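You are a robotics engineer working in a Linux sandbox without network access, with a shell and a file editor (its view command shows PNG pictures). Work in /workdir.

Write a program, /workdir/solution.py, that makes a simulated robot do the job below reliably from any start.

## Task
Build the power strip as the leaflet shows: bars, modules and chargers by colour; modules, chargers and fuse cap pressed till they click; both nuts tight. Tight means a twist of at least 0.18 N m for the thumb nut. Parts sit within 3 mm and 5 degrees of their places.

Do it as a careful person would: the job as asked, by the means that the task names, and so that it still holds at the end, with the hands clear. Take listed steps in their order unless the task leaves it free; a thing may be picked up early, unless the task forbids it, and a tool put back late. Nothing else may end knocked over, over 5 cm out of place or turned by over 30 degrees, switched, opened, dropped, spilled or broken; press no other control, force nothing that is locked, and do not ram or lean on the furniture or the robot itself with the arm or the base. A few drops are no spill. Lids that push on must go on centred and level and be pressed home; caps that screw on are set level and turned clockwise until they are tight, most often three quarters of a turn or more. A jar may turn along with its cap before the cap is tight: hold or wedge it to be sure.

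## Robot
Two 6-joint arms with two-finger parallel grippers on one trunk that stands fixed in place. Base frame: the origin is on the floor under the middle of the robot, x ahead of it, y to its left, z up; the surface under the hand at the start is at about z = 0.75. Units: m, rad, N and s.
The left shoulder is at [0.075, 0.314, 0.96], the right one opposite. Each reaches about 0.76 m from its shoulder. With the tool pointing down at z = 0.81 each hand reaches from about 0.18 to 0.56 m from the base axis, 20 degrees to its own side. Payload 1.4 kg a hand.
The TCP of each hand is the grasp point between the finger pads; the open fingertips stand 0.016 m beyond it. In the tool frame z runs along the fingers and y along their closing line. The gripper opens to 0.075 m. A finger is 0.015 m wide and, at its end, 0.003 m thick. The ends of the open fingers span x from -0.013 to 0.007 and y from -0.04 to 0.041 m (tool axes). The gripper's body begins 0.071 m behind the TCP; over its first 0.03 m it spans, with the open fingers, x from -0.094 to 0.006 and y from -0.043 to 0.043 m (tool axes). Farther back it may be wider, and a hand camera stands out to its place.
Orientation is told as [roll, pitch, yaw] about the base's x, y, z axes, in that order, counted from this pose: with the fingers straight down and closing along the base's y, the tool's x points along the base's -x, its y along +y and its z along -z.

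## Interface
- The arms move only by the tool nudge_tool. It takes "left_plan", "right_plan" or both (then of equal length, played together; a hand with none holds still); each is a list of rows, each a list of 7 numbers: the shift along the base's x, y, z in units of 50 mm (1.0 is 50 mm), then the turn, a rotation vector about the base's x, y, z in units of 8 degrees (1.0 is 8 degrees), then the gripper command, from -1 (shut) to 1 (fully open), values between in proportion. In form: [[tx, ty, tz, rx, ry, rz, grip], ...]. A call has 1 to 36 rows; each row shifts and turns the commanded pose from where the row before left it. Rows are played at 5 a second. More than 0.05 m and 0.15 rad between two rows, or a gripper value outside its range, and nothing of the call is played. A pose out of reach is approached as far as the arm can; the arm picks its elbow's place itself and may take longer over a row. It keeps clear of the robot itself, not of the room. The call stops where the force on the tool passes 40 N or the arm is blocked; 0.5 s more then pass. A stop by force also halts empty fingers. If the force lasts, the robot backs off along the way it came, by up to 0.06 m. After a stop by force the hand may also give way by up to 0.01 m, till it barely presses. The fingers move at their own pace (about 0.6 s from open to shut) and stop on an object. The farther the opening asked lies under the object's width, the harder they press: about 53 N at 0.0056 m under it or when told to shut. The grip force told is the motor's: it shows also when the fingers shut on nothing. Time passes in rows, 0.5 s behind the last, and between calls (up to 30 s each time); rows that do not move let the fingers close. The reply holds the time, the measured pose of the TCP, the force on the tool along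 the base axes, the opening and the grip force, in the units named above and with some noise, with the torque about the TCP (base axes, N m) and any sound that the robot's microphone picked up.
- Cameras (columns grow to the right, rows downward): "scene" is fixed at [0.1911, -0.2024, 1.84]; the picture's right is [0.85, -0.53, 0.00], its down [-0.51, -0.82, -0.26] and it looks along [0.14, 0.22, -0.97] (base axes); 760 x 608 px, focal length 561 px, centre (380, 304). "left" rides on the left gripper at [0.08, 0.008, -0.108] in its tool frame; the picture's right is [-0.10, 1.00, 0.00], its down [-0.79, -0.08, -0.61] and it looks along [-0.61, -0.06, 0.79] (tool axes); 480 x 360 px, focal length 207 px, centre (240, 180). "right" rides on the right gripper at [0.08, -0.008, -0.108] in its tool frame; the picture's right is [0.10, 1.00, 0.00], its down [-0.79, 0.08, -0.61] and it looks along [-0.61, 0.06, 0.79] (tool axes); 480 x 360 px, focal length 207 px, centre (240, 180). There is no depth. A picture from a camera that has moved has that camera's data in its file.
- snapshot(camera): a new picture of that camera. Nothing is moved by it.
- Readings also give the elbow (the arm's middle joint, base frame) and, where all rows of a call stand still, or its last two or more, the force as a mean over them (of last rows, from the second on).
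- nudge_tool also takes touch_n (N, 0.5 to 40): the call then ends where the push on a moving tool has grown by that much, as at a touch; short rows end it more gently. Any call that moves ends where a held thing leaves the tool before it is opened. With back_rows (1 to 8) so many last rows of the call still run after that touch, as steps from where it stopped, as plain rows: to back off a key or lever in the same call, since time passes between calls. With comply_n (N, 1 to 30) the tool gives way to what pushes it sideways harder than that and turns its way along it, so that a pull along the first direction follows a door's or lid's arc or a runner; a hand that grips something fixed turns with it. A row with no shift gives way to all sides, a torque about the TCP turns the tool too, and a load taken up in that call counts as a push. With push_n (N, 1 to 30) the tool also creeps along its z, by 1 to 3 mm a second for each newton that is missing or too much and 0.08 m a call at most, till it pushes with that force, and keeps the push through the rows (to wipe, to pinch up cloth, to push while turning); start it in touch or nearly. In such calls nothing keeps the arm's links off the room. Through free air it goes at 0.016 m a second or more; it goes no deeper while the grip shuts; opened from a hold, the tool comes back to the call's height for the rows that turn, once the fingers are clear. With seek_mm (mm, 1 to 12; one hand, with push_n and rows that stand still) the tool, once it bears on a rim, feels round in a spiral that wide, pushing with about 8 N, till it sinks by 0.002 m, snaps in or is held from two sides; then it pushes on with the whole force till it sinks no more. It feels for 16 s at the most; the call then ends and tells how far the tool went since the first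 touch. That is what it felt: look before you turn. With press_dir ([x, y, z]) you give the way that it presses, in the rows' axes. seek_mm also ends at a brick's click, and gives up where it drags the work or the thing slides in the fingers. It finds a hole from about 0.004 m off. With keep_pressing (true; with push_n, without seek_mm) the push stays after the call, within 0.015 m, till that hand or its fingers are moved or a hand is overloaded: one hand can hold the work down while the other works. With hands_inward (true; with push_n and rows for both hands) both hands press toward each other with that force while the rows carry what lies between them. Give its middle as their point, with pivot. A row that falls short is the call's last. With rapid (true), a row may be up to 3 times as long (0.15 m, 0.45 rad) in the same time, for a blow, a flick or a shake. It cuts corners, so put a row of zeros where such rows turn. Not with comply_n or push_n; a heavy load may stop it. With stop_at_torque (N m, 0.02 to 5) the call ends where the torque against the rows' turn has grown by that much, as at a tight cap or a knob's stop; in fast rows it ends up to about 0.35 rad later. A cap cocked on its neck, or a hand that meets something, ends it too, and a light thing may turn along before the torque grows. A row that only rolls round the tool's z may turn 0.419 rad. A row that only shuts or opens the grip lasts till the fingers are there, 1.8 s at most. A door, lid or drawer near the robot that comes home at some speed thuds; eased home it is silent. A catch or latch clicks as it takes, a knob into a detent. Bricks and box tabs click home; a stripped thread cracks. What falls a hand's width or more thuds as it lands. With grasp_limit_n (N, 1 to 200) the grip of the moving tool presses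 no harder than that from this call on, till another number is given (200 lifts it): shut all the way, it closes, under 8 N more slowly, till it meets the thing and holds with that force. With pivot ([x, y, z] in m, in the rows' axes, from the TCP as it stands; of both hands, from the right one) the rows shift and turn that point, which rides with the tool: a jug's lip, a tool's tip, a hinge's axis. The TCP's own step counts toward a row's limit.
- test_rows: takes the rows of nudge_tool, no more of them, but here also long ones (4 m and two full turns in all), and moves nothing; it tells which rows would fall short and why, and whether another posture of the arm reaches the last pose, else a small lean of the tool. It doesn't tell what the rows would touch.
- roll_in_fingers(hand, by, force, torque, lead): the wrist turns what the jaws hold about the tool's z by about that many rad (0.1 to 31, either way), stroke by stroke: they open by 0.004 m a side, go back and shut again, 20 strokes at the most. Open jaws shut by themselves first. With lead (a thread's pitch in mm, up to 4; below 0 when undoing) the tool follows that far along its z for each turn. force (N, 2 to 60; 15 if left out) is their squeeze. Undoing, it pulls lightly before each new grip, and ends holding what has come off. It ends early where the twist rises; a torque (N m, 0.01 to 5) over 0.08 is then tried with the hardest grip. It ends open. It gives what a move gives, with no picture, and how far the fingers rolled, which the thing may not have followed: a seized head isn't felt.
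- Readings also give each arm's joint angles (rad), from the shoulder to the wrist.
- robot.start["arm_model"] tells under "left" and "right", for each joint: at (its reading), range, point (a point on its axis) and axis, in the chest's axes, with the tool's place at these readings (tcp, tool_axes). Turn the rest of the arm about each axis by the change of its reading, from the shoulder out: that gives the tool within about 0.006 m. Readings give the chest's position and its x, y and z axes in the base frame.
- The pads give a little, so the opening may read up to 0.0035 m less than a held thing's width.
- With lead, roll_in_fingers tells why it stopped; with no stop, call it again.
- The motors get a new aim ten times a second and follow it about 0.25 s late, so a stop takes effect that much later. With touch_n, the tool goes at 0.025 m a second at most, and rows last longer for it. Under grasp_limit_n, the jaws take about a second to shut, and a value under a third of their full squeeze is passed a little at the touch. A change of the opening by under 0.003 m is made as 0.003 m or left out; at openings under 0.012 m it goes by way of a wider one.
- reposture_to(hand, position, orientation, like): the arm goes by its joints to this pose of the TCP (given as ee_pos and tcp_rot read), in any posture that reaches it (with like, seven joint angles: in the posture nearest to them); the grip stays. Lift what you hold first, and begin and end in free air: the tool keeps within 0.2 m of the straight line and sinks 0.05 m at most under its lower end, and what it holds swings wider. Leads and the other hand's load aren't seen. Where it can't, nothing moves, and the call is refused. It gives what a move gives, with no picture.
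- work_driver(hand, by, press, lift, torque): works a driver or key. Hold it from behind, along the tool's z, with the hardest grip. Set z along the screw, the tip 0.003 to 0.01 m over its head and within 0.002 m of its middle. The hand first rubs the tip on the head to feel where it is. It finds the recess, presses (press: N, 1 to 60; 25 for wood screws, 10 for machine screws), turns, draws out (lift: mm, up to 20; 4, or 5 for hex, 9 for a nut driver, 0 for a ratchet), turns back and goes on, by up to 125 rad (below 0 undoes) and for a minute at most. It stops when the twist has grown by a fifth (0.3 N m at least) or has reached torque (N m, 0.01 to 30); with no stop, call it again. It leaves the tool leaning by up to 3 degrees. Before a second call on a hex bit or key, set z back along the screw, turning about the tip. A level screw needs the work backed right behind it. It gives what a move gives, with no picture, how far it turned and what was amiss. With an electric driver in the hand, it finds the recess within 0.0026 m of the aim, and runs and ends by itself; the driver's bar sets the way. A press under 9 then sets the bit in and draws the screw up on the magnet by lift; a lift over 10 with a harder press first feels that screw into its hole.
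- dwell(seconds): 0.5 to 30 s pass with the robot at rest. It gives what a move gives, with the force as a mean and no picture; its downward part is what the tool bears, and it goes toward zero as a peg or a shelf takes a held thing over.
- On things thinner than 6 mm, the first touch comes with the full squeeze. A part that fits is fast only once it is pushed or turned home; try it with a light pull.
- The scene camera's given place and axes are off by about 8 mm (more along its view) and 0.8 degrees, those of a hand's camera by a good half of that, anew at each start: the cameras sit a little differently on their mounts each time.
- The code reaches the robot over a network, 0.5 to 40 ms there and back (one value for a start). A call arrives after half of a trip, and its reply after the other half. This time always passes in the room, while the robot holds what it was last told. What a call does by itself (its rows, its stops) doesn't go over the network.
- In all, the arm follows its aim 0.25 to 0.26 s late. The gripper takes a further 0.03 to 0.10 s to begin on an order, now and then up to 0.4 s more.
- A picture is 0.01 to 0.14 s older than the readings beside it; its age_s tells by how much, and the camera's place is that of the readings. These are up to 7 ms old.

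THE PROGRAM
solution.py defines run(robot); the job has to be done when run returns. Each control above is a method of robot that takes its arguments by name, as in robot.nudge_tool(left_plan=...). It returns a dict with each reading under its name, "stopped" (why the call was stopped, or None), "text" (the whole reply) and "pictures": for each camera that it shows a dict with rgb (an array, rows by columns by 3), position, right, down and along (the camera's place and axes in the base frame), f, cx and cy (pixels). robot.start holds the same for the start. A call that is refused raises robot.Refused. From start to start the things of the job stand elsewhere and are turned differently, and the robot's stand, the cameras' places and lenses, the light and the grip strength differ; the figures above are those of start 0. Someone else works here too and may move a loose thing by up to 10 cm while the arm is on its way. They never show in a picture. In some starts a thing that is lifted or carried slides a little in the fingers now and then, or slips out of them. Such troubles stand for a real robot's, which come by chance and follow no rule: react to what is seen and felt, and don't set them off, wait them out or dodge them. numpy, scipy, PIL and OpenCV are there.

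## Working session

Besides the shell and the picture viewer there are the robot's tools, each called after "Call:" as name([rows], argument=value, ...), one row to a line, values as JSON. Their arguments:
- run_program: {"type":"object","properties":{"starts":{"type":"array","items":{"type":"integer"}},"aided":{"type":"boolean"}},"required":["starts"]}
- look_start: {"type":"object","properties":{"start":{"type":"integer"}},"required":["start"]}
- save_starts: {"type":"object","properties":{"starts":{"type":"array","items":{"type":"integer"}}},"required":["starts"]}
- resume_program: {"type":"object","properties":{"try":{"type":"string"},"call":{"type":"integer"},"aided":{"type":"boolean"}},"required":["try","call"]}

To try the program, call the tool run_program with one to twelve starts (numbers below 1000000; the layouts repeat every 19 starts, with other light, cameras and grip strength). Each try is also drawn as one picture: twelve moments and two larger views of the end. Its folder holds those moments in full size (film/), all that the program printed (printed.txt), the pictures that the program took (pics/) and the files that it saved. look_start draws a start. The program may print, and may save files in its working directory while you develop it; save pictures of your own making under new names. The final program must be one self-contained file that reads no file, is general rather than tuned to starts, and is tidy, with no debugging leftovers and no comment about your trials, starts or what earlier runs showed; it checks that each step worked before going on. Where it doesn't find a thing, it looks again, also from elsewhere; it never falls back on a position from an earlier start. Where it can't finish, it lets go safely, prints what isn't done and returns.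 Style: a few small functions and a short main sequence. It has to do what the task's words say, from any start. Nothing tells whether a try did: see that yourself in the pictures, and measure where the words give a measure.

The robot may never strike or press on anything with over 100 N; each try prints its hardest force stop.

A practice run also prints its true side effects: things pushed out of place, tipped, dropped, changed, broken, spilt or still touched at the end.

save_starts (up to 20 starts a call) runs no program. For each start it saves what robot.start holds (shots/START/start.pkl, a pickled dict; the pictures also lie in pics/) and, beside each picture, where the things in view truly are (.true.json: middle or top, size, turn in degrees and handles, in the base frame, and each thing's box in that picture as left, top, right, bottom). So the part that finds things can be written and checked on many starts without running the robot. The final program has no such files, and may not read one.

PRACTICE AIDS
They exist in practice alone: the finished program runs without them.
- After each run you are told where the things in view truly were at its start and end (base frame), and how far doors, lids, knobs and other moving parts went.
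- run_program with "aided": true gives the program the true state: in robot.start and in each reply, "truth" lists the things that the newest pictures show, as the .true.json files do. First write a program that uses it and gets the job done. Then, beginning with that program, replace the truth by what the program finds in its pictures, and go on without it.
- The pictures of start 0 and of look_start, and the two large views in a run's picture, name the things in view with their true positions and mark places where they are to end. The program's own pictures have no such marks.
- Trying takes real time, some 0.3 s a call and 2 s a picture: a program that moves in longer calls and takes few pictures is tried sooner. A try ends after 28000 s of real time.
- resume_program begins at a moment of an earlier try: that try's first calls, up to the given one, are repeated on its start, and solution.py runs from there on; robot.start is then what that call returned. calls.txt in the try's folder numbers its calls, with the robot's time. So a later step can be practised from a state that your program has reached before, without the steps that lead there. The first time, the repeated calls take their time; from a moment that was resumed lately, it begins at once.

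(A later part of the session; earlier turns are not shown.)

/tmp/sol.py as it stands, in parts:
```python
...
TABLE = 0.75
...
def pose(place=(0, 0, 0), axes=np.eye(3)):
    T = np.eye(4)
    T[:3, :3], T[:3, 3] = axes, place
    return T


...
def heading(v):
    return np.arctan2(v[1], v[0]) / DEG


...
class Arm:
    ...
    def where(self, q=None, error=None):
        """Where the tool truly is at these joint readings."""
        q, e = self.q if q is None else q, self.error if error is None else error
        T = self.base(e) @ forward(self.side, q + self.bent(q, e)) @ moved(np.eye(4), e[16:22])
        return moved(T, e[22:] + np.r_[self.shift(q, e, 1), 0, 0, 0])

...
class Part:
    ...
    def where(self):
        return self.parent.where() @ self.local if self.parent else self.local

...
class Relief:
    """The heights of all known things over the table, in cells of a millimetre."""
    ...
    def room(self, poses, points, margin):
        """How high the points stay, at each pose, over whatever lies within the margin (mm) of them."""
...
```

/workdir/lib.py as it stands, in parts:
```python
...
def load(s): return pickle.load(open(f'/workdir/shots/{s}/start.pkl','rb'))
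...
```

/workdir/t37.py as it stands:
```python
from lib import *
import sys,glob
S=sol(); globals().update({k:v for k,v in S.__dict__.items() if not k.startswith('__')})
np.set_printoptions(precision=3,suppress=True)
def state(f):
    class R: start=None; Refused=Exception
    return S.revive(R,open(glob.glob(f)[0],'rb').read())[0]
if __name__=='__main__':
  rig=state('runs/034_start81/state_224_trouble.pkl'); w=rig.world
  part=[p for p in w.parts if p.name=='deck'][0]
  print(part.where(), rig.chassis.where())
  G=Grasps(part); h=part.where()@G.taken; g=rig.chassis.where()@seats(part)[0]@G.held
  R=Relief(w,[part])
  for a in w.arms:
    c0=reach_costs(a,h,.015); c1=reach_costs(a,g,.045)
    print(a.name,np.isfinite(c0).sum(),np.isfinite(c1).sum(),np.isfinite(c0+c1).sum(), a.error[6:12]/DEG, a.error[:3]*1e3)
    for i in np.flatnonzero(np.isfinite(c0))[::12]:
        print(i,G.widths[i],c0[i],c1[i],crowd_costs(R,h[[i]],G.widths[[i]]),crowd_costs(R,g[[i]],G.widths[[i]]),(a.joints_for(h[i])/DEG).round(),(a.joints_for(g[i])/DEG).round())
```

Call:
run_program(starts=[212,216,83,102,26,136,22,155], aided=true)

```text
start 212: the program crashed; ended at 189 s after 108 calls; force stops 0; side effects: none; picture: runs/052_start212/film.png
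truly, at the start (base frame, m): strip chassis middle [0.438, 0.021, 0.784], turned -87.0 degrees; brown bus bar middle [0.546, 0.212, 0.761], turned -87.0 degrees; green bus bar middle [0.61, 0.211, 0.751], turned -87.0 degrees; blue bus bar middle [0.513, 0.21, 0.761], turned -87.0 degrees; module deck middle [0.567, -0.182, 0.766], turned -87.0 degrees; face plate middle [0.303, 0.011, 0.764], turned -85.0 degrees; end block middle [0.323, -0.413, 0.76], turned -152.0 degrees; end block middle [0.485, -0.289, 0.76], turned -168.0 degrees; cartridge fuse middle [0.448, 0.357, 0.769], turned -87.0 degrees; fuse module middle [0.372, 0.393, 0.766], turned -97.0 degrees; lamp module middle [0.371, 0.267, 0.765], turned -87.0 degrees; white socket module middle [0.275, 0.397, 0.764], turned 56.0 degrees; red socket module middle [0.443, 0.289, 0.764], turned -91.0 degrees; blue socket module middle [0.3, 0.26, 0.764], turned -51.0 degrees; usb module middle [0.449, 0.505, 0.764], turned 151.0 degrees; thumb nut middle [0.349, -0.251, 0.758], turned 94.0 degrees
truly, at the end (base frame, m): strip chassis middle [0.438, 0.021, 0.784], turned -87.0 degrees; brown bus bar middle [0.546, 0.212, 0.761], turned -87.0 degrees; green bus bar middle [0.438, 0.021, 0.767], turned -87.0 degrees; blue bus bar middle [0.513, 0.21, 0.761], turned -87.0 degrees; module deck middle [0.567, -0.182, 0.766], turned -87.0 degrees; face plate middle [0.303, 0.011, 0.764], turned -85.0 degrees; end block middle [0.323, -0.413, 0.76], turned -152.0 degrees; end block middle [0.485, -0.289, 0.76], turned -168.0 degrees; cartridge fuse middle [0.448, 0.357, 0.769], turned -87.0 degrees; fuse module middle [0.372, 0.393, 0.766], turned -97.0 degrees; lamp module middle [0.371, 0.267, 0.765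], turned -87.0 degrees; white socket module middle [0.275, 0.397, 0.764], turned 56.0 degrees; red socket module middle [0.443, 0.289, 0.764], turned -91.0 degrees; blue socket module middle [0.3, 0.26, 0.764], turned -51.0 degrees; thumb nut middle [0.349, -0.251, 0.758], turned 94.0 degrees; thumb nut middle [0.345, -0.304, 0.758], turned 135.0 degrees
True
SystemError: experiment

start 216: the program crashed; ended at 206 s after 121 calls; force stops 0; side effects: none; picture: runs/052_start216/film.png
truly, at the start (base frame, m): strip chassis middle [0.329, 0.059, 0.784], turned 95.0 degrees; brown bus bar middle [0.446, 0.262, 0.761], turned -87.0 degrees; green bus bar middle [0.508, 0.271, 0.751], turned -84.0 degrees; blue bus bar middle [0.413, 0.26, 0.761], turned -87.0 degrees; module deck middle [0.468, -0.128, 0.766], turned -90.0 degrees; face plate middle [0.205, 0.063, 0.764], turned -84.0 degrees; end block middle [0.411, -0.397, 0.76], turned 22.0 degrees; end block middle [0.33, -0.439, 0.76], turned -177.0 degrees; cartridge fuse middle [0.348, 0.407, 0.769], turned -87.0 degrees; fuse module middle [0.279, 0.428, 0.766], turned -88.0 degrees; lamp module middle [0.287, 0.339, 0.765], turned -89.0 degrees; white socket module middle [0.184, 0.451, 0.764], turned -32.0 degrees; red socket module middle [0.35, 0.302, 0.764], turned 4.0 degrees; blue socket module middle [0.189, 0.339, 0.764], turned -72.0 degrees; usb module middle [0.416, 0.461, 0.764], turned -100.0 degrees; thumb nut middle [0.381, -0.219, 0.758], turned -110.0 degrees
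truly, at the end (base frame, m): strip chassis middle [0.329, 0.059, 0.784], turned 95.0 degrees; brown bus bar middle [0.446, 0.262, 0.761], turned -87.0 degrees; green bus bar middle [0.329, 0.06, 0.767], turned -85.0 degrees; blue bus bar middle [0.413, 0.26, 0.761], turned -87.0 degrees; module deck middle [0.468, -0.128, 0.766], turned -90.0 degrees; face plate middle [0.205, 0.063, 0.764], turned -84.0 degrees; end block middle [0.411, -0.397, 0.76], turned 22.0 degrees; end block middle [0.33, -0.439, 0.76], turned -177.0 degrees; cartridge fuse middle [0.348, 0.407, 0.769], turned -87.0 degrees; fuse module middle [0.279, 0.428, 0.766], turned -88.0 degrees; lamp module middle [0.287, 0.339, 0.765], turned -89.0 degrees; white socket module middle [0.184, 0.451, 0.764], turned -32.0 degrees; red socket module middle [0.35, 0.302, 0.764], turned 4.0 degrees; blue socket module middle [0.189, 0.339, 0.764], turned -72.0 degrees; usb module middle [0.416, 0.461, 0.764], turned -100.0 degrees; thumb nut middle [0.381, -0.219, 0.758], turned -110.0 degrees
True
SystemError: experiment

start 83: the program crashed; ended at 207 s after 123 calls; force stops 0; side effects: none; picture: runs/052_start83/film.png
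truly, at the start (base frame, m): strip chassis middle [0.329, 0.059, 0.784], turned 95.0 degrees; brown bus bar middle [0.446, 0.262, 0.761], turned -87.0 degrees; green bus bar middle [0.508, 0.271, 0.751], turned -84.0 degrees; blue bus bar middle [0.413, 0.26, 0.761], turned -87.0 degrees; module deck middle [0.468, -0.128, 0.766], turned -90.0 degrees; face plate middle [0.205, 0.063, 0.764], turned -84.0 degrees; end block middle [0.411, -0.397, 0.76], turned 22.0 degrees; end block middle [0.33, -0.439, 0.76], turned -177.0 degrees; cartridge fuse middle [0.348, 0.407, 0.769], turned -87.0 degrees; fuse module middle [0.279, 0.428, 0.766], turned -88.0 degrees; lamp module middle [0.287, 0.339, 0.765], turned -89.0 degrees; white socket module middle [0.184, 0.451, 0.764], turned -32.0 degrees; red socket module middle [0.35, 0.302, 0.764], turned 4.0 degrees; blue socket module middle [0.189, 0.339, 0.764], turned -72.0 degrees; usb module middle [0.416, 0.461, 0.764], turned -100.0 degrees; thumb nut middle [0.381, -0.219, 0.758], turned -110.0 degrees
truly, at the end (base frame, m): strip chassis middle [0.329, 0.059, 0.784], turned 95.0 degrees; brown bus bar middle [0.446, 0.262, 0.761], turned -87.0 degrees; green bus bar middle [0.329, 0.06, 0.767], turned -85.0 degrees; blue bus bar middle [0.413, 0.26, 0.761], turned -87.0 degrees; module deck middle [0.468, -0.128, 0.766], turned -90.0 degrees; face plate middle [0.205, 0.063, 0.764], turned -84.0 degrees; end block middle [0.411, -0.397, 0.76], turned 22.0 degrees; end block middle [0.33, -0.439, 0.76], turned -177.0 degrees; cartridge fuse middle [0.348, 0.407, 0.769], turned -87.0 degrees; fuse module middle [0.279, 0.428, 0.766], turned -88.0 degrees; lamp module middle [0.287, 0.339, 0.765], turned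 -89.0 degrees; white socket module middle [0.184, 0.451, 0.764], turned -32.0 degrees; red socket module middle [0.35, 0.302, 0.764], turned 4.0 degrees; usb module middle [0.416, 0.461, 0.764], turned -100.0 degrees; thumb nut middle [0.203, -0.232, 0.758], turned -19.0 degrees; fuse cap middle [0.277, 0.525, 0.762], turned 22.0 degrees
True
SystemError: experiment

start 102: the program crashed; ended at 203 s after 123 calls; force stops 0; side effects: none; picture: runs/052_start102/film.png
truly, at the start (base frame, m): strip chassis middle [0.329, 0.059, 0.784], turned 95.0 degrees; brown bus bar middle [0.446, 0.262, 0.761], turned -87.0 degrees; green bus bar middle [0.508, 0.271, 0.751], turned -84.0 degrees; blue bus bar middle [0.413, 0.26, 0.761], turned -87.0 degrees; module deck middle [0.468, -0.128, 0.766], turned -89.0 degrees; face plate middle [0.205, 0.063, 0.764], turned -84.0 degrees; end block middle [0.411, -0.397, 0.76], turned 22.0 degrees; end block middle [0.33, -0.438, 0.76], turned -177.0 degrees; cartridge fuse middle [0.348, 0.407, 0.769], turned -87.0 degrees; fuse module middle [0.279, 0.428, 0.766], turned -87.0 degrees; lamp module middle [0.287, 0.339, 0.765], turned -89.0 degrees; white socket module middle [0.184, 0.451, 0.764], turned -32.0 degrees; red socket module middle [0.35, 0.302, 0.764], turned 4.0 degrees; blue socket module middle [0.189, 0.339, 0.764], turned -72.0 degrees; usb module middle [0.416, 0.461, 0.764], turned -100.0 degrees; thumb nut middle [0.381, -0.219, 0.758], turned -110.0 degrees
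truly, at the end (base frame, m): strip chassis middle [0.329, 0.059, 0.784], turned 95.0 degrees; brown bus bar middle [0.446, 0.262, 0.761], turned -87.0 degrees; green bus bar middle [0.329, 0.061, 0.767], turned -85.0 degrees; blue bus bar middle [0.413, 0.26, 0.761], turned -87.0 degrees; module deck middle [0.468, -0.128, 0.766], turned -89.0 degrees; face plate middle [0.205, 0.063, 0.764], turned -84.0 degrees; end block middle [0.411, -0.397, 0.76], turned 22.0 degrees; end block middle [0.33, -0.438, 0.76], turned -177.0 degrees; cartridge fuse middle [0.348, 0.407, 0.769], turned -87.0 degrees; fuse module middle [0.279, 0.428, 0.766], turned -87.0 degrees; lamp module middle [0.287, 0.339, 0.765], turned -89.0 degrees; white socket module middle [0.184, 0.451, 0.764], turned -32.0 degrees; red socket module middle [0.35, 0.302, 0.764], turned 4.0 degrees; usb module middle [0.416, 0.461, 0.764], turned -100.0 degrees; thumb nut middle [0.381, -0.219, 0.758], turned -110.0 degrees; fuse cap middle [0.277, 0.525, 0.762], turned 22.0 degrees
True
SystemError: experiment

start 26: the program crashed; ended at 205 s after 122 calls; force stops 0; side effects: none; picture: runs/052_start26/film.png
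truly, at the start (base frame, m): strip chassis middle [0.329, 0.059, 0.784], turned 95.0 degrees; brown bus bar middle [0.446, 0.262, 0.761], turned -87.0 degrees; green bus bar middle [0.508, 0.271, 0.751], turned -84.0 degrees; blue bus bar middle [0.413, 0.26, 0.761], turned -87.0 degrees; module deck middle [0.468, -0.128, 0.766], turned -90.0 degrees; face plate middle [0.205, 0.063, 0.764], turned -84.0 degrees; end block middle [0.411, -0.397, 0.76], turned 22.0 degrees; end block middle [0.33, -0.439, 0.76], turned -177.0 degrees; cartridge fuse middle [0.348, 0.407, 0.769], turned -87.0 degrees; fuse module middle [0.279, 0.428, 0.766], turned -88.0 degrees; lamp module middle [0.287, 0.339, 0.765], turned -89.0 degrees; white socket module middle [0.184, 0.451, 0.764], turned -32.0 degrees; red socket module middle [0.35, 0.302, 0.764], turned 4.0 degrees; blue socket module middle [0.189, 0.339, 0.764], turned -72.0 degrees; usb module middle [0.416, 0.461, 0.764], turned -100.0 degrees; thumb nut middle [0.381, -0.219, 0.758], turned -110.0 degrees
truly, at the end (base frame, m): strip chassis middle [0.329, 0.059, 0.784], turned 95.0 degrees; brown bus bar middle [0.446, 0.262, 0.761], turned -87.0 degrees; green bus bar middle [0.329, 0.06, 0.767], turned -85.0 degrees; blue bus bar middle [0.413, 0.26, 0.761], turned -87.0 degrees; module deck middle [0.468, -0.128, 0.766], turned -90.0 degrees; face plate middle [0.205, 0.063, 0.764], turned -84.0 degrees; end block middle [0.411, -0.397, 0.76], turned 22.0 degrees; end block middle [0.33, -0.439, 0.76], turned -177.0 degrees; cartridge fuse middle [0.348, 0.407, 0.769], turned -87.0 degrees; fuse module middle [0.279, 0.428, 0.766], turned -88.0 degrees; lamp module middle [0.287, 0.339, 0.765], turned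 -89.0 degrees; white socket module middle [0.184, 0.451, 0.764], turned -32.0 degrees; red socket module middle [0.35, 0.302, 0.764], turned 4.0 degrees; blue socket module middle [0.189, 0.339, 0.764], turned -72.0 degrees; usb module middle [0.416, 0.461, 0.764], turned -100.0 degrees; thumb nut middle [0.203, -0.232, 0.758], turned -19.0 degrees
True
SystemError: experiment

start 136: the program crashed; ended at 218 s after 167 calls; force stops 0; side effects: none; picture: runs/052_start136/film.png
truly, at the start (base frame, m): strip chassis middle [0.438, 0.021, 0.784], turned -87.0 degrees; brown bus bar middle [0.546, 0.212, 0.761], turned -87.0 degrees; green bus bar middle [0.61, 0.211, 0.751], turned -87.0 degrees; blue bus bar middle [0.513, 0.21, 0.761], turned -87.0 degrees; module deck middle [0.567, -0.182, 0.766], turned -87.0 degrees; face plate middle [0.303, 0.011, 0.764], turned -85.0 degrees; end block middle [0.323, -0.413, 0.76], turned -152.0 degrees; end block middle [0.485, -0.289, 0.76], turned -168.0 degrees; cartridge fuse middle [0.448, 0.357, 0.769], turned -87.0 degrees; fuse module middle [0.372, 0.393, 0.766], turned -97.0 degrees; lamp module middle [0.371, 0.267, 0.765], turned -87.0 degrees; white socket module middle [0.275, 0.397, 0.764], turned 56.0 degrees; red socket module middle [0.443, 0.289, 0.764], turned -91.0 degrees; blue socket module middle [0.3, 0.26, 0.764], turned -51.0 degrees; usb module middle [0.449, 0.505, 0.764], turned 151.0 degrees; thumb nut middle [0.349, -0.251, 0.758], turned 94.0 degrees
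truly, at the end (base frame, m): strip chassis middle [0.438, 0.021, 0.784], turned -87.0 degrees; brown bus bar middle [0.546, 0.212, 0.761], turned -87.0 degrees; green bus bar middle [0.438, 0.022, 0.767], turned -87.0 degrees; blue bus bar middle [0.513, 0.21, 0.761], turned -87.0 degrees; module deck middle [0.567, -0.182, 0.766], turned -87.0 degrees; face plate middle [0.303, 0.011, 0.764], turned -85.0 degrees; end block middle [0.323, -0.413, 0.76], turned -152.0 degrees; end block middle [0.485, -0.289, 0.76], turned -168.0 degrees; cartridge fuse middle [0.448, 0.357, 0.769], turned -87.0 degrees; fuse module middle [0.372, 0.393, 0.766], turned -97.0 degrees; lamp module middle [0.371, 0.267, 0.765], turned -87.0 degrees; white socket module middle [0.275, 0.397, 0.764], turned 56.0 degrees; red socket module middle [0.443, 0.289, 0.764], turned -91.0 degrees; blue socket module middle [0.3, 0.26, 0.764], turned -51.0 degrees; usb module middle [0.449, 0.505, 0.764], turned 151.0 degrees; thumb nut middle [0.349, -0.251, 0.758], turned 94.0 degrees
True
SystemError: experiment

start 22: the program crashed; ended at 219 s after 107 calls; force stops 0; side effects: none; picture: runs/052_start22/film.png
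truly, at the start (base frame, m): strip chassis middle [0.438, 0.021, 0.784], turned -87.0 degrees; brown bus bar middle [0.546, 0.212, 0.761], turned -87.0 degrees; green bus bar middle [0.61, 0.211, 0.751], turned -87.0 degrees; blue bus bar middle [0.513, 0.21, 0.761], turned -87.0 degrees; module deck middle [0.567, -0.182, 0.766], turned -87.0 degrees; face plate middle [0.303, 0.011, 0.764], turned -85.0 degrees; end block middle [0.323, -0.413, 0.76], turned -152.0 degrees; end block middle [0.485, -0.289, 0.76], turned -168.0 degrees; cartridge fuse middle [0.448, 0.357, 0.769], turned -87.0 degrees; fuse module middle [0.372, 0.393, 0.766], turned -97.0 degrees; lamp module middle [0.371, 0.267, 0.765], turned -87.0 degrees; white socket module middle [0.275, 0.397, 0.764], turned 56.0 degrees; red socket module middle [0.443, 0.289, 0.764], turned -91.0 degrees; blue socket module middle [0.3, 0.26, 0.764], turned -51.0 degrees; usb module middle [0.449, 0.505, 0.764], turned 151.0 degrees; thumb nut middle [0.349, -0.251, 0.758], turned 94.0 degrees
truly, at the end (base frame, m): strip chassis middle [0.438, 0.021, 0.784], turned -87.0 degrees; brown bus bar middle [0.546, 0.212, 0.761], turned -87.0 degrees; green bus bar middle [0.615, 0.211, 0.751], turned -88.0 degrees; blue bus bar middle [0.513, 0.21, 0.761], turned -87.0 degrees; module deck middle [0.567, -0.182, 0.766], turned -87.0 degrees; face plate middle [0.303, 0.011, 0.764], turned -85.0 degrees; end block middle [0.323, -0.413, 0.76], turned -152.0 degrees; end block middle [0.485, -0.289, 0.76], turned -168.0 degrees; fuse module middle [0.372, 0.393, 0.766], turned -97.0 degrees; lamp module middle [0.371, 0.267, 0.765], turned -87.0 degrees; white socket module middle [0.275, 0.397,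 0.764], turned 56.0 degrees; red socket module middle [0.443, 0.289, 0.764], turned -91.0 degrees; blue socket module middle [0.3, 0.26, 0.764], turned -51.0 degrees; usb module middle [0.449, 0.505, 0.764], turned 151.0 degrees; thumb nut middle [0.349, -0.251, 0.758], turned 94.0 degrees; thumb nut middle [0.345, -0.304, 0.758], turned 135.0 degrees
green bar: the fingers did not close on it
green bar: the hand cannot get there
green bar: no hand can bring it to its place
green bar: no hand can bring it to its place
green bar: no hand can bring it to its place
green bar: no hand can bring it to its place
green bar: no hand can bring it to its place
green bar: no hand can bring it to its place
False
SystemError: experiment

start 155: the program crashed; ended at 187 s after 106 calls; force stops 0; side effects: none; picture: runs/052_start155/film.png
truly, at the start (base frame, m): strip chassis middle [0.438, 0.021, 0.784], turned -87.0 degrees; brown bus bar middle [0.546, 0.212, 0.761], turned -87.0 degrees; green bus bar middle [0.61, 0.211, 0.751], turned -87.0 degrees; blue bus bar middle [0.513, 0.21, 0.761], turned -87.0 degrees; module deck middle [0.567, -0.182, 0.766], turned -87.0 degrees; face plate middle [0.303, 0.011, 0.764], turned -85.0 degrees; end block middle [0.323, -0.413, 0.76], turned -152.0 degrees; end block middle [0.485, -0.289, 0.76], turned -168.0 degrees; cartridge fuse middle [0.448, 0.357, 0.769], turned -87.0 degrees; fuse module middle [0.372, 0.393, 0.766], turned -97.0 degrees; lamp module middle [0.371, 0.267, 0.765], turned -87.0 degrees; white socket module middle [0.275, 0.397, 0.764], turned 56.0 degrees; red socket module middle [0.443, 0.289, 0.764], turned -91.0 degrees; blue socket module middle [0.3, 0.26, 0.764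], turned -51.0 degrees; usb module middle [0.449, 0.505, 0.764], turned 151.0 degrees; thumb nut middle [0.349, -0.251, 0.758], turned 94.0 degrees
truly, at the end (base frame, m): strip chassis middle [0.438, 0.021, 0.784], turned -87.0 degrees; brown bus bar middle [0.546, 0.212, 0.761], turned -87.0 degrees; green bus bar middle [0.438, 0.022, 0.767], turned -87.0 degrees; blue bus bar middle [0.513, 0.21, 0.761], turned -87.0 degrees; module deck middle [0.567, -0.182, 0.766], turned -87.0 degrees; face plate middle [0.303, 0.011, 0.764], turned -85.0 degrees; end block middle [0.323, -0.413, 0.76], turned -152.0 degrees; end block middle [0.485, -0.289, 0.76], turned -168.0 degrees; cartridge fuse middle [0.448, 0.357, 0.769], turned -87.0 degrees; fuse module middle [0.372, 0.393, 0.766], turned -97.0 degrees; lamp module middle [0.371, 0.267, 0.765], turned -87.0 degrees; white socket module middle [0.275, 0.397, 0.764], turned 56.0 degrees; red socket module middle [0.443, 0.289, 0.764], turned -91.0 degrees; blue socket module middle [0.3, 0.26, 0.764], turned -51.0 degrees; usb module middle [0.449, 0.505, 0.764], turned 151.0 degrees; thumb nut middle [0.349, -0.251, 0.758], turned 94.0 degrees
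True
SystemError: experiment
```

```bash
cd /workdir && export OMP_NUM_THREADS=1 && python3 t72.py 052; ./st 052_start22 'install green bar' 90 'guess|discover|route|KEEP' 125 | head -56
```

```text
052_start102 L7 green x 512 z 765.9 outer up -0.3 pitch -0 along -44 16.9 16.9 16.9 way
052_start136 L3 green x 607 z 766.4 outer up 4.0 pitch -0 along 45 17.0 17.0 17.0 way
052_start155 L3 green x 605 z 763.5 outer up 2.7 pitch 0 along 45 16.8 16.8 16.8 way
052_start212 L3 green x 604 z 763.0 outer up 2.4 pitch -0 along 46 17.0 17.0 17.0 way
052_start216 L7 green x 516 z 765.7 outer up -0.0 pitch -0 along -45 16.8 16.8 16.8 way
052_start22 L3 green x 609 z 768.8 outer up 4.3 pitch 0 along 45 0.0 TRO
052_start26 L7 green x 515 z 765.9 outer up -0.0 pitch -0 along -45 17.0 17.0 17.0 way
052_start83 L7 green x 519 z 765.8 outer up -0.1 pitch -0 along -45 16.9 16.9 16.9 way
===== install green bar
way green bar 30.4339 [(0, 3877, 1)] 1 2
#49 119.5 l 23 at [603.5 259.8 796.8] lag [1.1 -0.7 2.6] F [2.7 -0.1 -0.4] w 42.9
#50 shot 22 left
see left brown bar 275 0.57 False [-2.2 1. -0.7 -0.2 -0.3 -0.5]
see left green bar 360 0.95 False [-1.9 1.5 -2.9 0.1 -0. -0.2]
#51 120.8 l 3 at [608. 259.8 778.5] lag [0.7 -0.9 -2.5] F [-1.6 0.6 -0.6] w 23.1
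 miss [0.7 0.8 0.9 -0.1 -0.3 -0. ]
#52 shot 23 left
see left brown bar 319 0.78 False [-0.8 -0.4 -0.6 0. -0.3 -0.3]
see left green bar 342 0.97 False [0. -0.8 -0.9 -0.1 0. 0. ]
#53 121.9 l 2 at [606.2 259.1 777.1] lag [0.4 -1.1 -1.8] F [-4.1 0.7 0.6] w 23.1
 miss [-1.1 0.4 -0.5 0.2 0.3 0.4]
#54 122.8 l 2 at [609.2 258.7 769.9] lag [-2.6 -1.8 -6.4] F [1.8 -0.1 1.7] w 23.1
 miss [1.2 -0. 1.9 0. -0.3 -0.2]
#55 123.9 l 3 at [608.7 259.3 768.8] lag [-9.4 0.6 -14.8] F [1.4 -0.7 3.6] w 23.1
#56 shot 24 left
see left brown bar 315 0.82 False [-0.3 -0.4 -0.6 -0. -0.1 -0.1]
see left green bar 328 0.97 False [0.3 -0.8 -0.4 -0.1 -0. 0. ]
 TRUE green bar est [609.4 213.6 751.8] 93.3 true {[0.61, 0.211, 0.751], 'yaw': -87.0, 'tilt': 90}
#57 125.2 l 2 {G: 200} at [603.8 260.2 768.4] lag [-4.6 0.8 -14.1] F [-2.4 0.1 2.2] w 0.0
TROUBLE green bar: the fingers did not close on it
#58 126.3 l 2 {G: 200} at [604.7 260.2 768.1] lag [-4.9 1. -13.7] F [-0.5 0.2 3.2] w 6.0
#59 127.8 l 5 at [600.8 258.9 809. ] lag [1.5 0.8 1.8] F [-0.2 0.5 -0.5] w 6.0
way green bar 39.0878 [(0, 3877, 1)] 1 2
#60 130.0 l 6 at [603.4 257.7 795.6] lag [2.4 -1.2 5.2] F [3.5 -0.1 -1. ] w 42.9
#61 shot 25 left
see left brown bar 274 0.73 False [-0.7 0.3 -0.4 -0. -0.1 -0.2]
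see left green bar 361 0.95 True [-5.3 0.5 -1.5 0.2 -1. 1.2]
#62 131.3 l 3 at [609.6 257.2 778.6] lag [0.4 0.1 -1.5] F [-0.7 0.9 0.3] w 24.0
 miss [-3.7 -0.8 1.2 0.1 -0.2 -0. ]
#63 132.2 l 2 at [609.9 256.8 778. ] lag [-0.2 0.2 -2. ] F [0. -0.6 -1.7] w 24.0 felt [4.7 -1.8 10.7 -0.4 -1.8 -0.3]
 miss [-3.3 -1.2 0.6 -0. -0.3 -0. ]
#64 133.1 l 2 at [608.4 257.1 775.2] lag [1.2 0.7 0.2] F [-0.4 0.5 0.4] w 24.0
 miss [-4.8 -0.9 -2.3 0.1 0.2 0. ]
#65 134.1 l 2 at [609.2 257. 778.5] lag [-0.1 0.7 -2.5] F [-0.6 -0.4 0.7] w 24.0
 miss [-4. -1. 1.1 0.1 -0.1 0. ]
#66 135.0 l 2 at [609.6 256.6 779. ] lag [-0.8 0.4 -4.1] F [-0.3 0.6 1. ] w 24.0
 miss [-3.6 -1.4 1.6 -0.1 -0.2 -0.1]
#67 135.9 l 2 at [606.9 257.6 770.2] lag [2.2 1. 3.6] F [0.6 -0.8 -0.1] w 24.0
 miss [-6.3 -0.4 -7.2 0.2 0.7 0.1]
TROUBLE green bar: the hand cannot get there
TROUBLE green bar: no hand can bring it to its place
#68 140.6 l 19 at [519.7 242.9 923.8] lag [-0. -1.8 2.5] F [0.3 0.3 -0.2] w 75.0
#69 shot 26 left
#70 142.8 l 8 at [562.4 389.4 934.9] lag [1.4 -1.1 -0.7] F [-1.7 -0.4 -0.6] w 75.0
#71 shot 27 left
#72 146.2 l 14 at [453.4 80.9 946.7] lag [-0.7 -0.6 1.3] F [1.3 -1.4 0.5] w 75.0
#73 shot 28 left
#74 149.4 l 13 at [392.1 265.1 926.9] lag [-0. 0.2 1. ] F [1.7 -0.2 0.2] w 75.0
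#75 shot 29 left
see left green bar 500 0.76 False [0.1 -1.8 0.7 2.5 -0.6 -0.6]
see left green bar 500 0.69 False [0.6 1.5 -0.2 1. 0.1 -0. ]
see left green bar 500 0.81 False [-0.2 0.4 0.3 -0.8 -0. -0.2]
see left green bar 389 0.79 False [0.3 1.3 -0.3 -0.9 -0.1 0. ]
see left green bar 500 0.78 False [-0.3 -2.2 1.3 5.7 -1.2 -1.3]
```

```bash
cd /workdir && export OMP_NUM_THREADS=1 && grep -n -i "leaflet" src/*.py | cut -c1-220; grep -n "FINGER_LEVELS = " -A2 src/*.py; cat > t74.py <<'EOF'
from t37 import *
import glob
for f in sorted(glob.glob('runs/05[12]_start*/state_*stock.pkl')):
    n=int(f.split('start')[1].split('/')[0])
    if n%19!=3: continue
    rig=state(f); L=[p for p in rig.world.parts if p.kind=='leaflet'][0]; B=[p for p in rig.world.parts if p.name=='green bar'][0]
    R=Relief(rig.world,[B]); y=B.where()[1,3]+.045
    xs=np.arange(0.612,0.68,0.004); h=[1e3*(1-R.room(pose([x,y,1+TABLE])[None],np.zeros((1,3)),0)[0]) for x in xs]
    print(n,(L.where()[:3,3]*1e3).round(),round(heading(L.where()[:3,0]),1),(B.where()[0,3]*1e3).round(1),np.round(h))
print(xs*1e3)
EOF
python3 t74.py; python3 - <<'EOF'
import json
d=json.load(open('/workdir/shots/3/pics/000_scene.true.json'))
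print([k for k in d]) ; print([t for k in d if isinstance(d[k],list) for t in d[k] if 'leaf' in str(t)])
EOF
python3 sh.py 052_start22 22 24 26 29 -s 2
```

```text
src/c_parts.py:91:    "leaflet foot": [prism(oblong(3, 428), 0, 3, "grey", (x, 0)) for x in (-4, 4)],
src/c_parts.py:93:SHAPES["leaflet"] = Shape([prism(oblong(200 - x, 422), 1.73 * x, 1.73 * x + 9, "paper", (100 + x / 2, 0)) for x in range(0, 176, 5)], 20)
src/h_find.py:223:def find_leaflet(world, views, leaflet):
src/h_find.py:224:    """Adds the leaflet, which stands behind the work, as an obstacle."""
src/h_find.py:225:    foot, behind = SHAPES["leaflet foot"], GRID[..., 0] - max(part.where()[0, 3] for part in world.parts if part.long)
src/h_find.py:228:        note("discover", "leaflet", [round(float(score), 2)])  #D
src/h_find.py:229:        world.put(leaflet, None, T @ turned(Z, 0 if T[0, 0] > 0 else 180) @ shifted(-4), doubt(1, 1))
src/j_survey.py:8:       "end block", "end block", "brown bar", "green bar", "blue bar", "fuse cap", "leaflet", "thumb nut", "thumb nut",
src/j_survey.py:79:        if part.name == "leaflet":
src/j_survey.py:80:            return find_leaflet(world, views, part)
src/k_skills.py:44:    near = [p for p in world.parts if p.kind != "leaflet" and not (p.kind == "fuse" and p is arm.held)
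src/y_job.py:6:def leaflet_steps(rig):
src/y_job.py:7:    """Each part with its places, in the leaflet's order; parts of one kind go from left to right."""
src/z_final.py:3:    steps = leaflet_steps(rig) if attempt(rig, take_stock) else []
src/z_main.py:6:            rig = Rig(robot); assert attempt(rig, take_stock); rig.steps = leaflet_steps(rig); keep('stock', rig); note('MISSING', [p.name for p in rig.kit if p not in rig.world.parts])
src/c_parts.py:81:FINGER_LEVELS = np.array([(-69, -72, 5, 4, 25.3), (-51.3, -65, 6.9, 3.3, 23.8), (-12.1, -29, 6.5, 0.9, 7.6), (15, -4.2, 6.3, 0.2, 2.7)])
src/c_parts.py-82-SHAPES = {name: Shape(solids) for name, solids in {
src/c_parts.py-83-    "chassis": chassis_solids(), "deck": deck_solids(), "face plate": plate_solids(),
136 [641. 102. 750.] 4.0 609.0 [ 0.  0.  0.  0.  0.  9. 18. 26. 26. 35. 44. 52. 61. 61. 70. 78. 87. 95.]
212 [641. 100. 750.] 4.0 607.2 [ 0.  0.  0.  0.  0.  9. 18. 26. 26. 35. 44. 52. 61. 61. 70. 78. 87. 95.]
22 [641.  92. 750.] 6.0 608.4 [  0.   0.   0.   9.   9.  18.  26.  35.  44.  44.  52.  61.  70.  78.  78.  87.  95. 104.]
60 [641. 102. 750.] 4.0 607.6 [ 0.  0.  0.  0.  0.  9. 18. 26. 26. 35. 44. 52. 61. 61. 70. 78. 87. 95.]
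136 [641. 102. 750.] 4.0 608.9 [ 0.  0.  0.  0.  0.  9. 18. 26. 26. 35. 44. 52. 61. 61. 70. 78. 87. 95.]
155 [641. 102. 750.] 4.0 607.2 [ 0.  0.  0.  0.  0.  9. 18. 26. 26. 35. 44. 52. 61. 61. 70. 78. 87. 95.]
212 [641. 102. 750.] 4.0 607.5 [ 0.  0.  0.  0.  0.  9. 18. 26. 26. 35. 44. 52. 61. 61. 70. 78. 87. 95.]
22 [644.  82. 750.] 6.0 608.7 [  0.   0.   0.   0.   9.  18.  26.  35.  35.  44.  52.  61.  70.  70.  78.  87.  95. 104.]
[612. 616. 620. 624. 628. 632. 636. 640. 644. 648. 652. 656. 660. 664. 668. 672. 676. 680.]
['time_s', 'things']
[]
```

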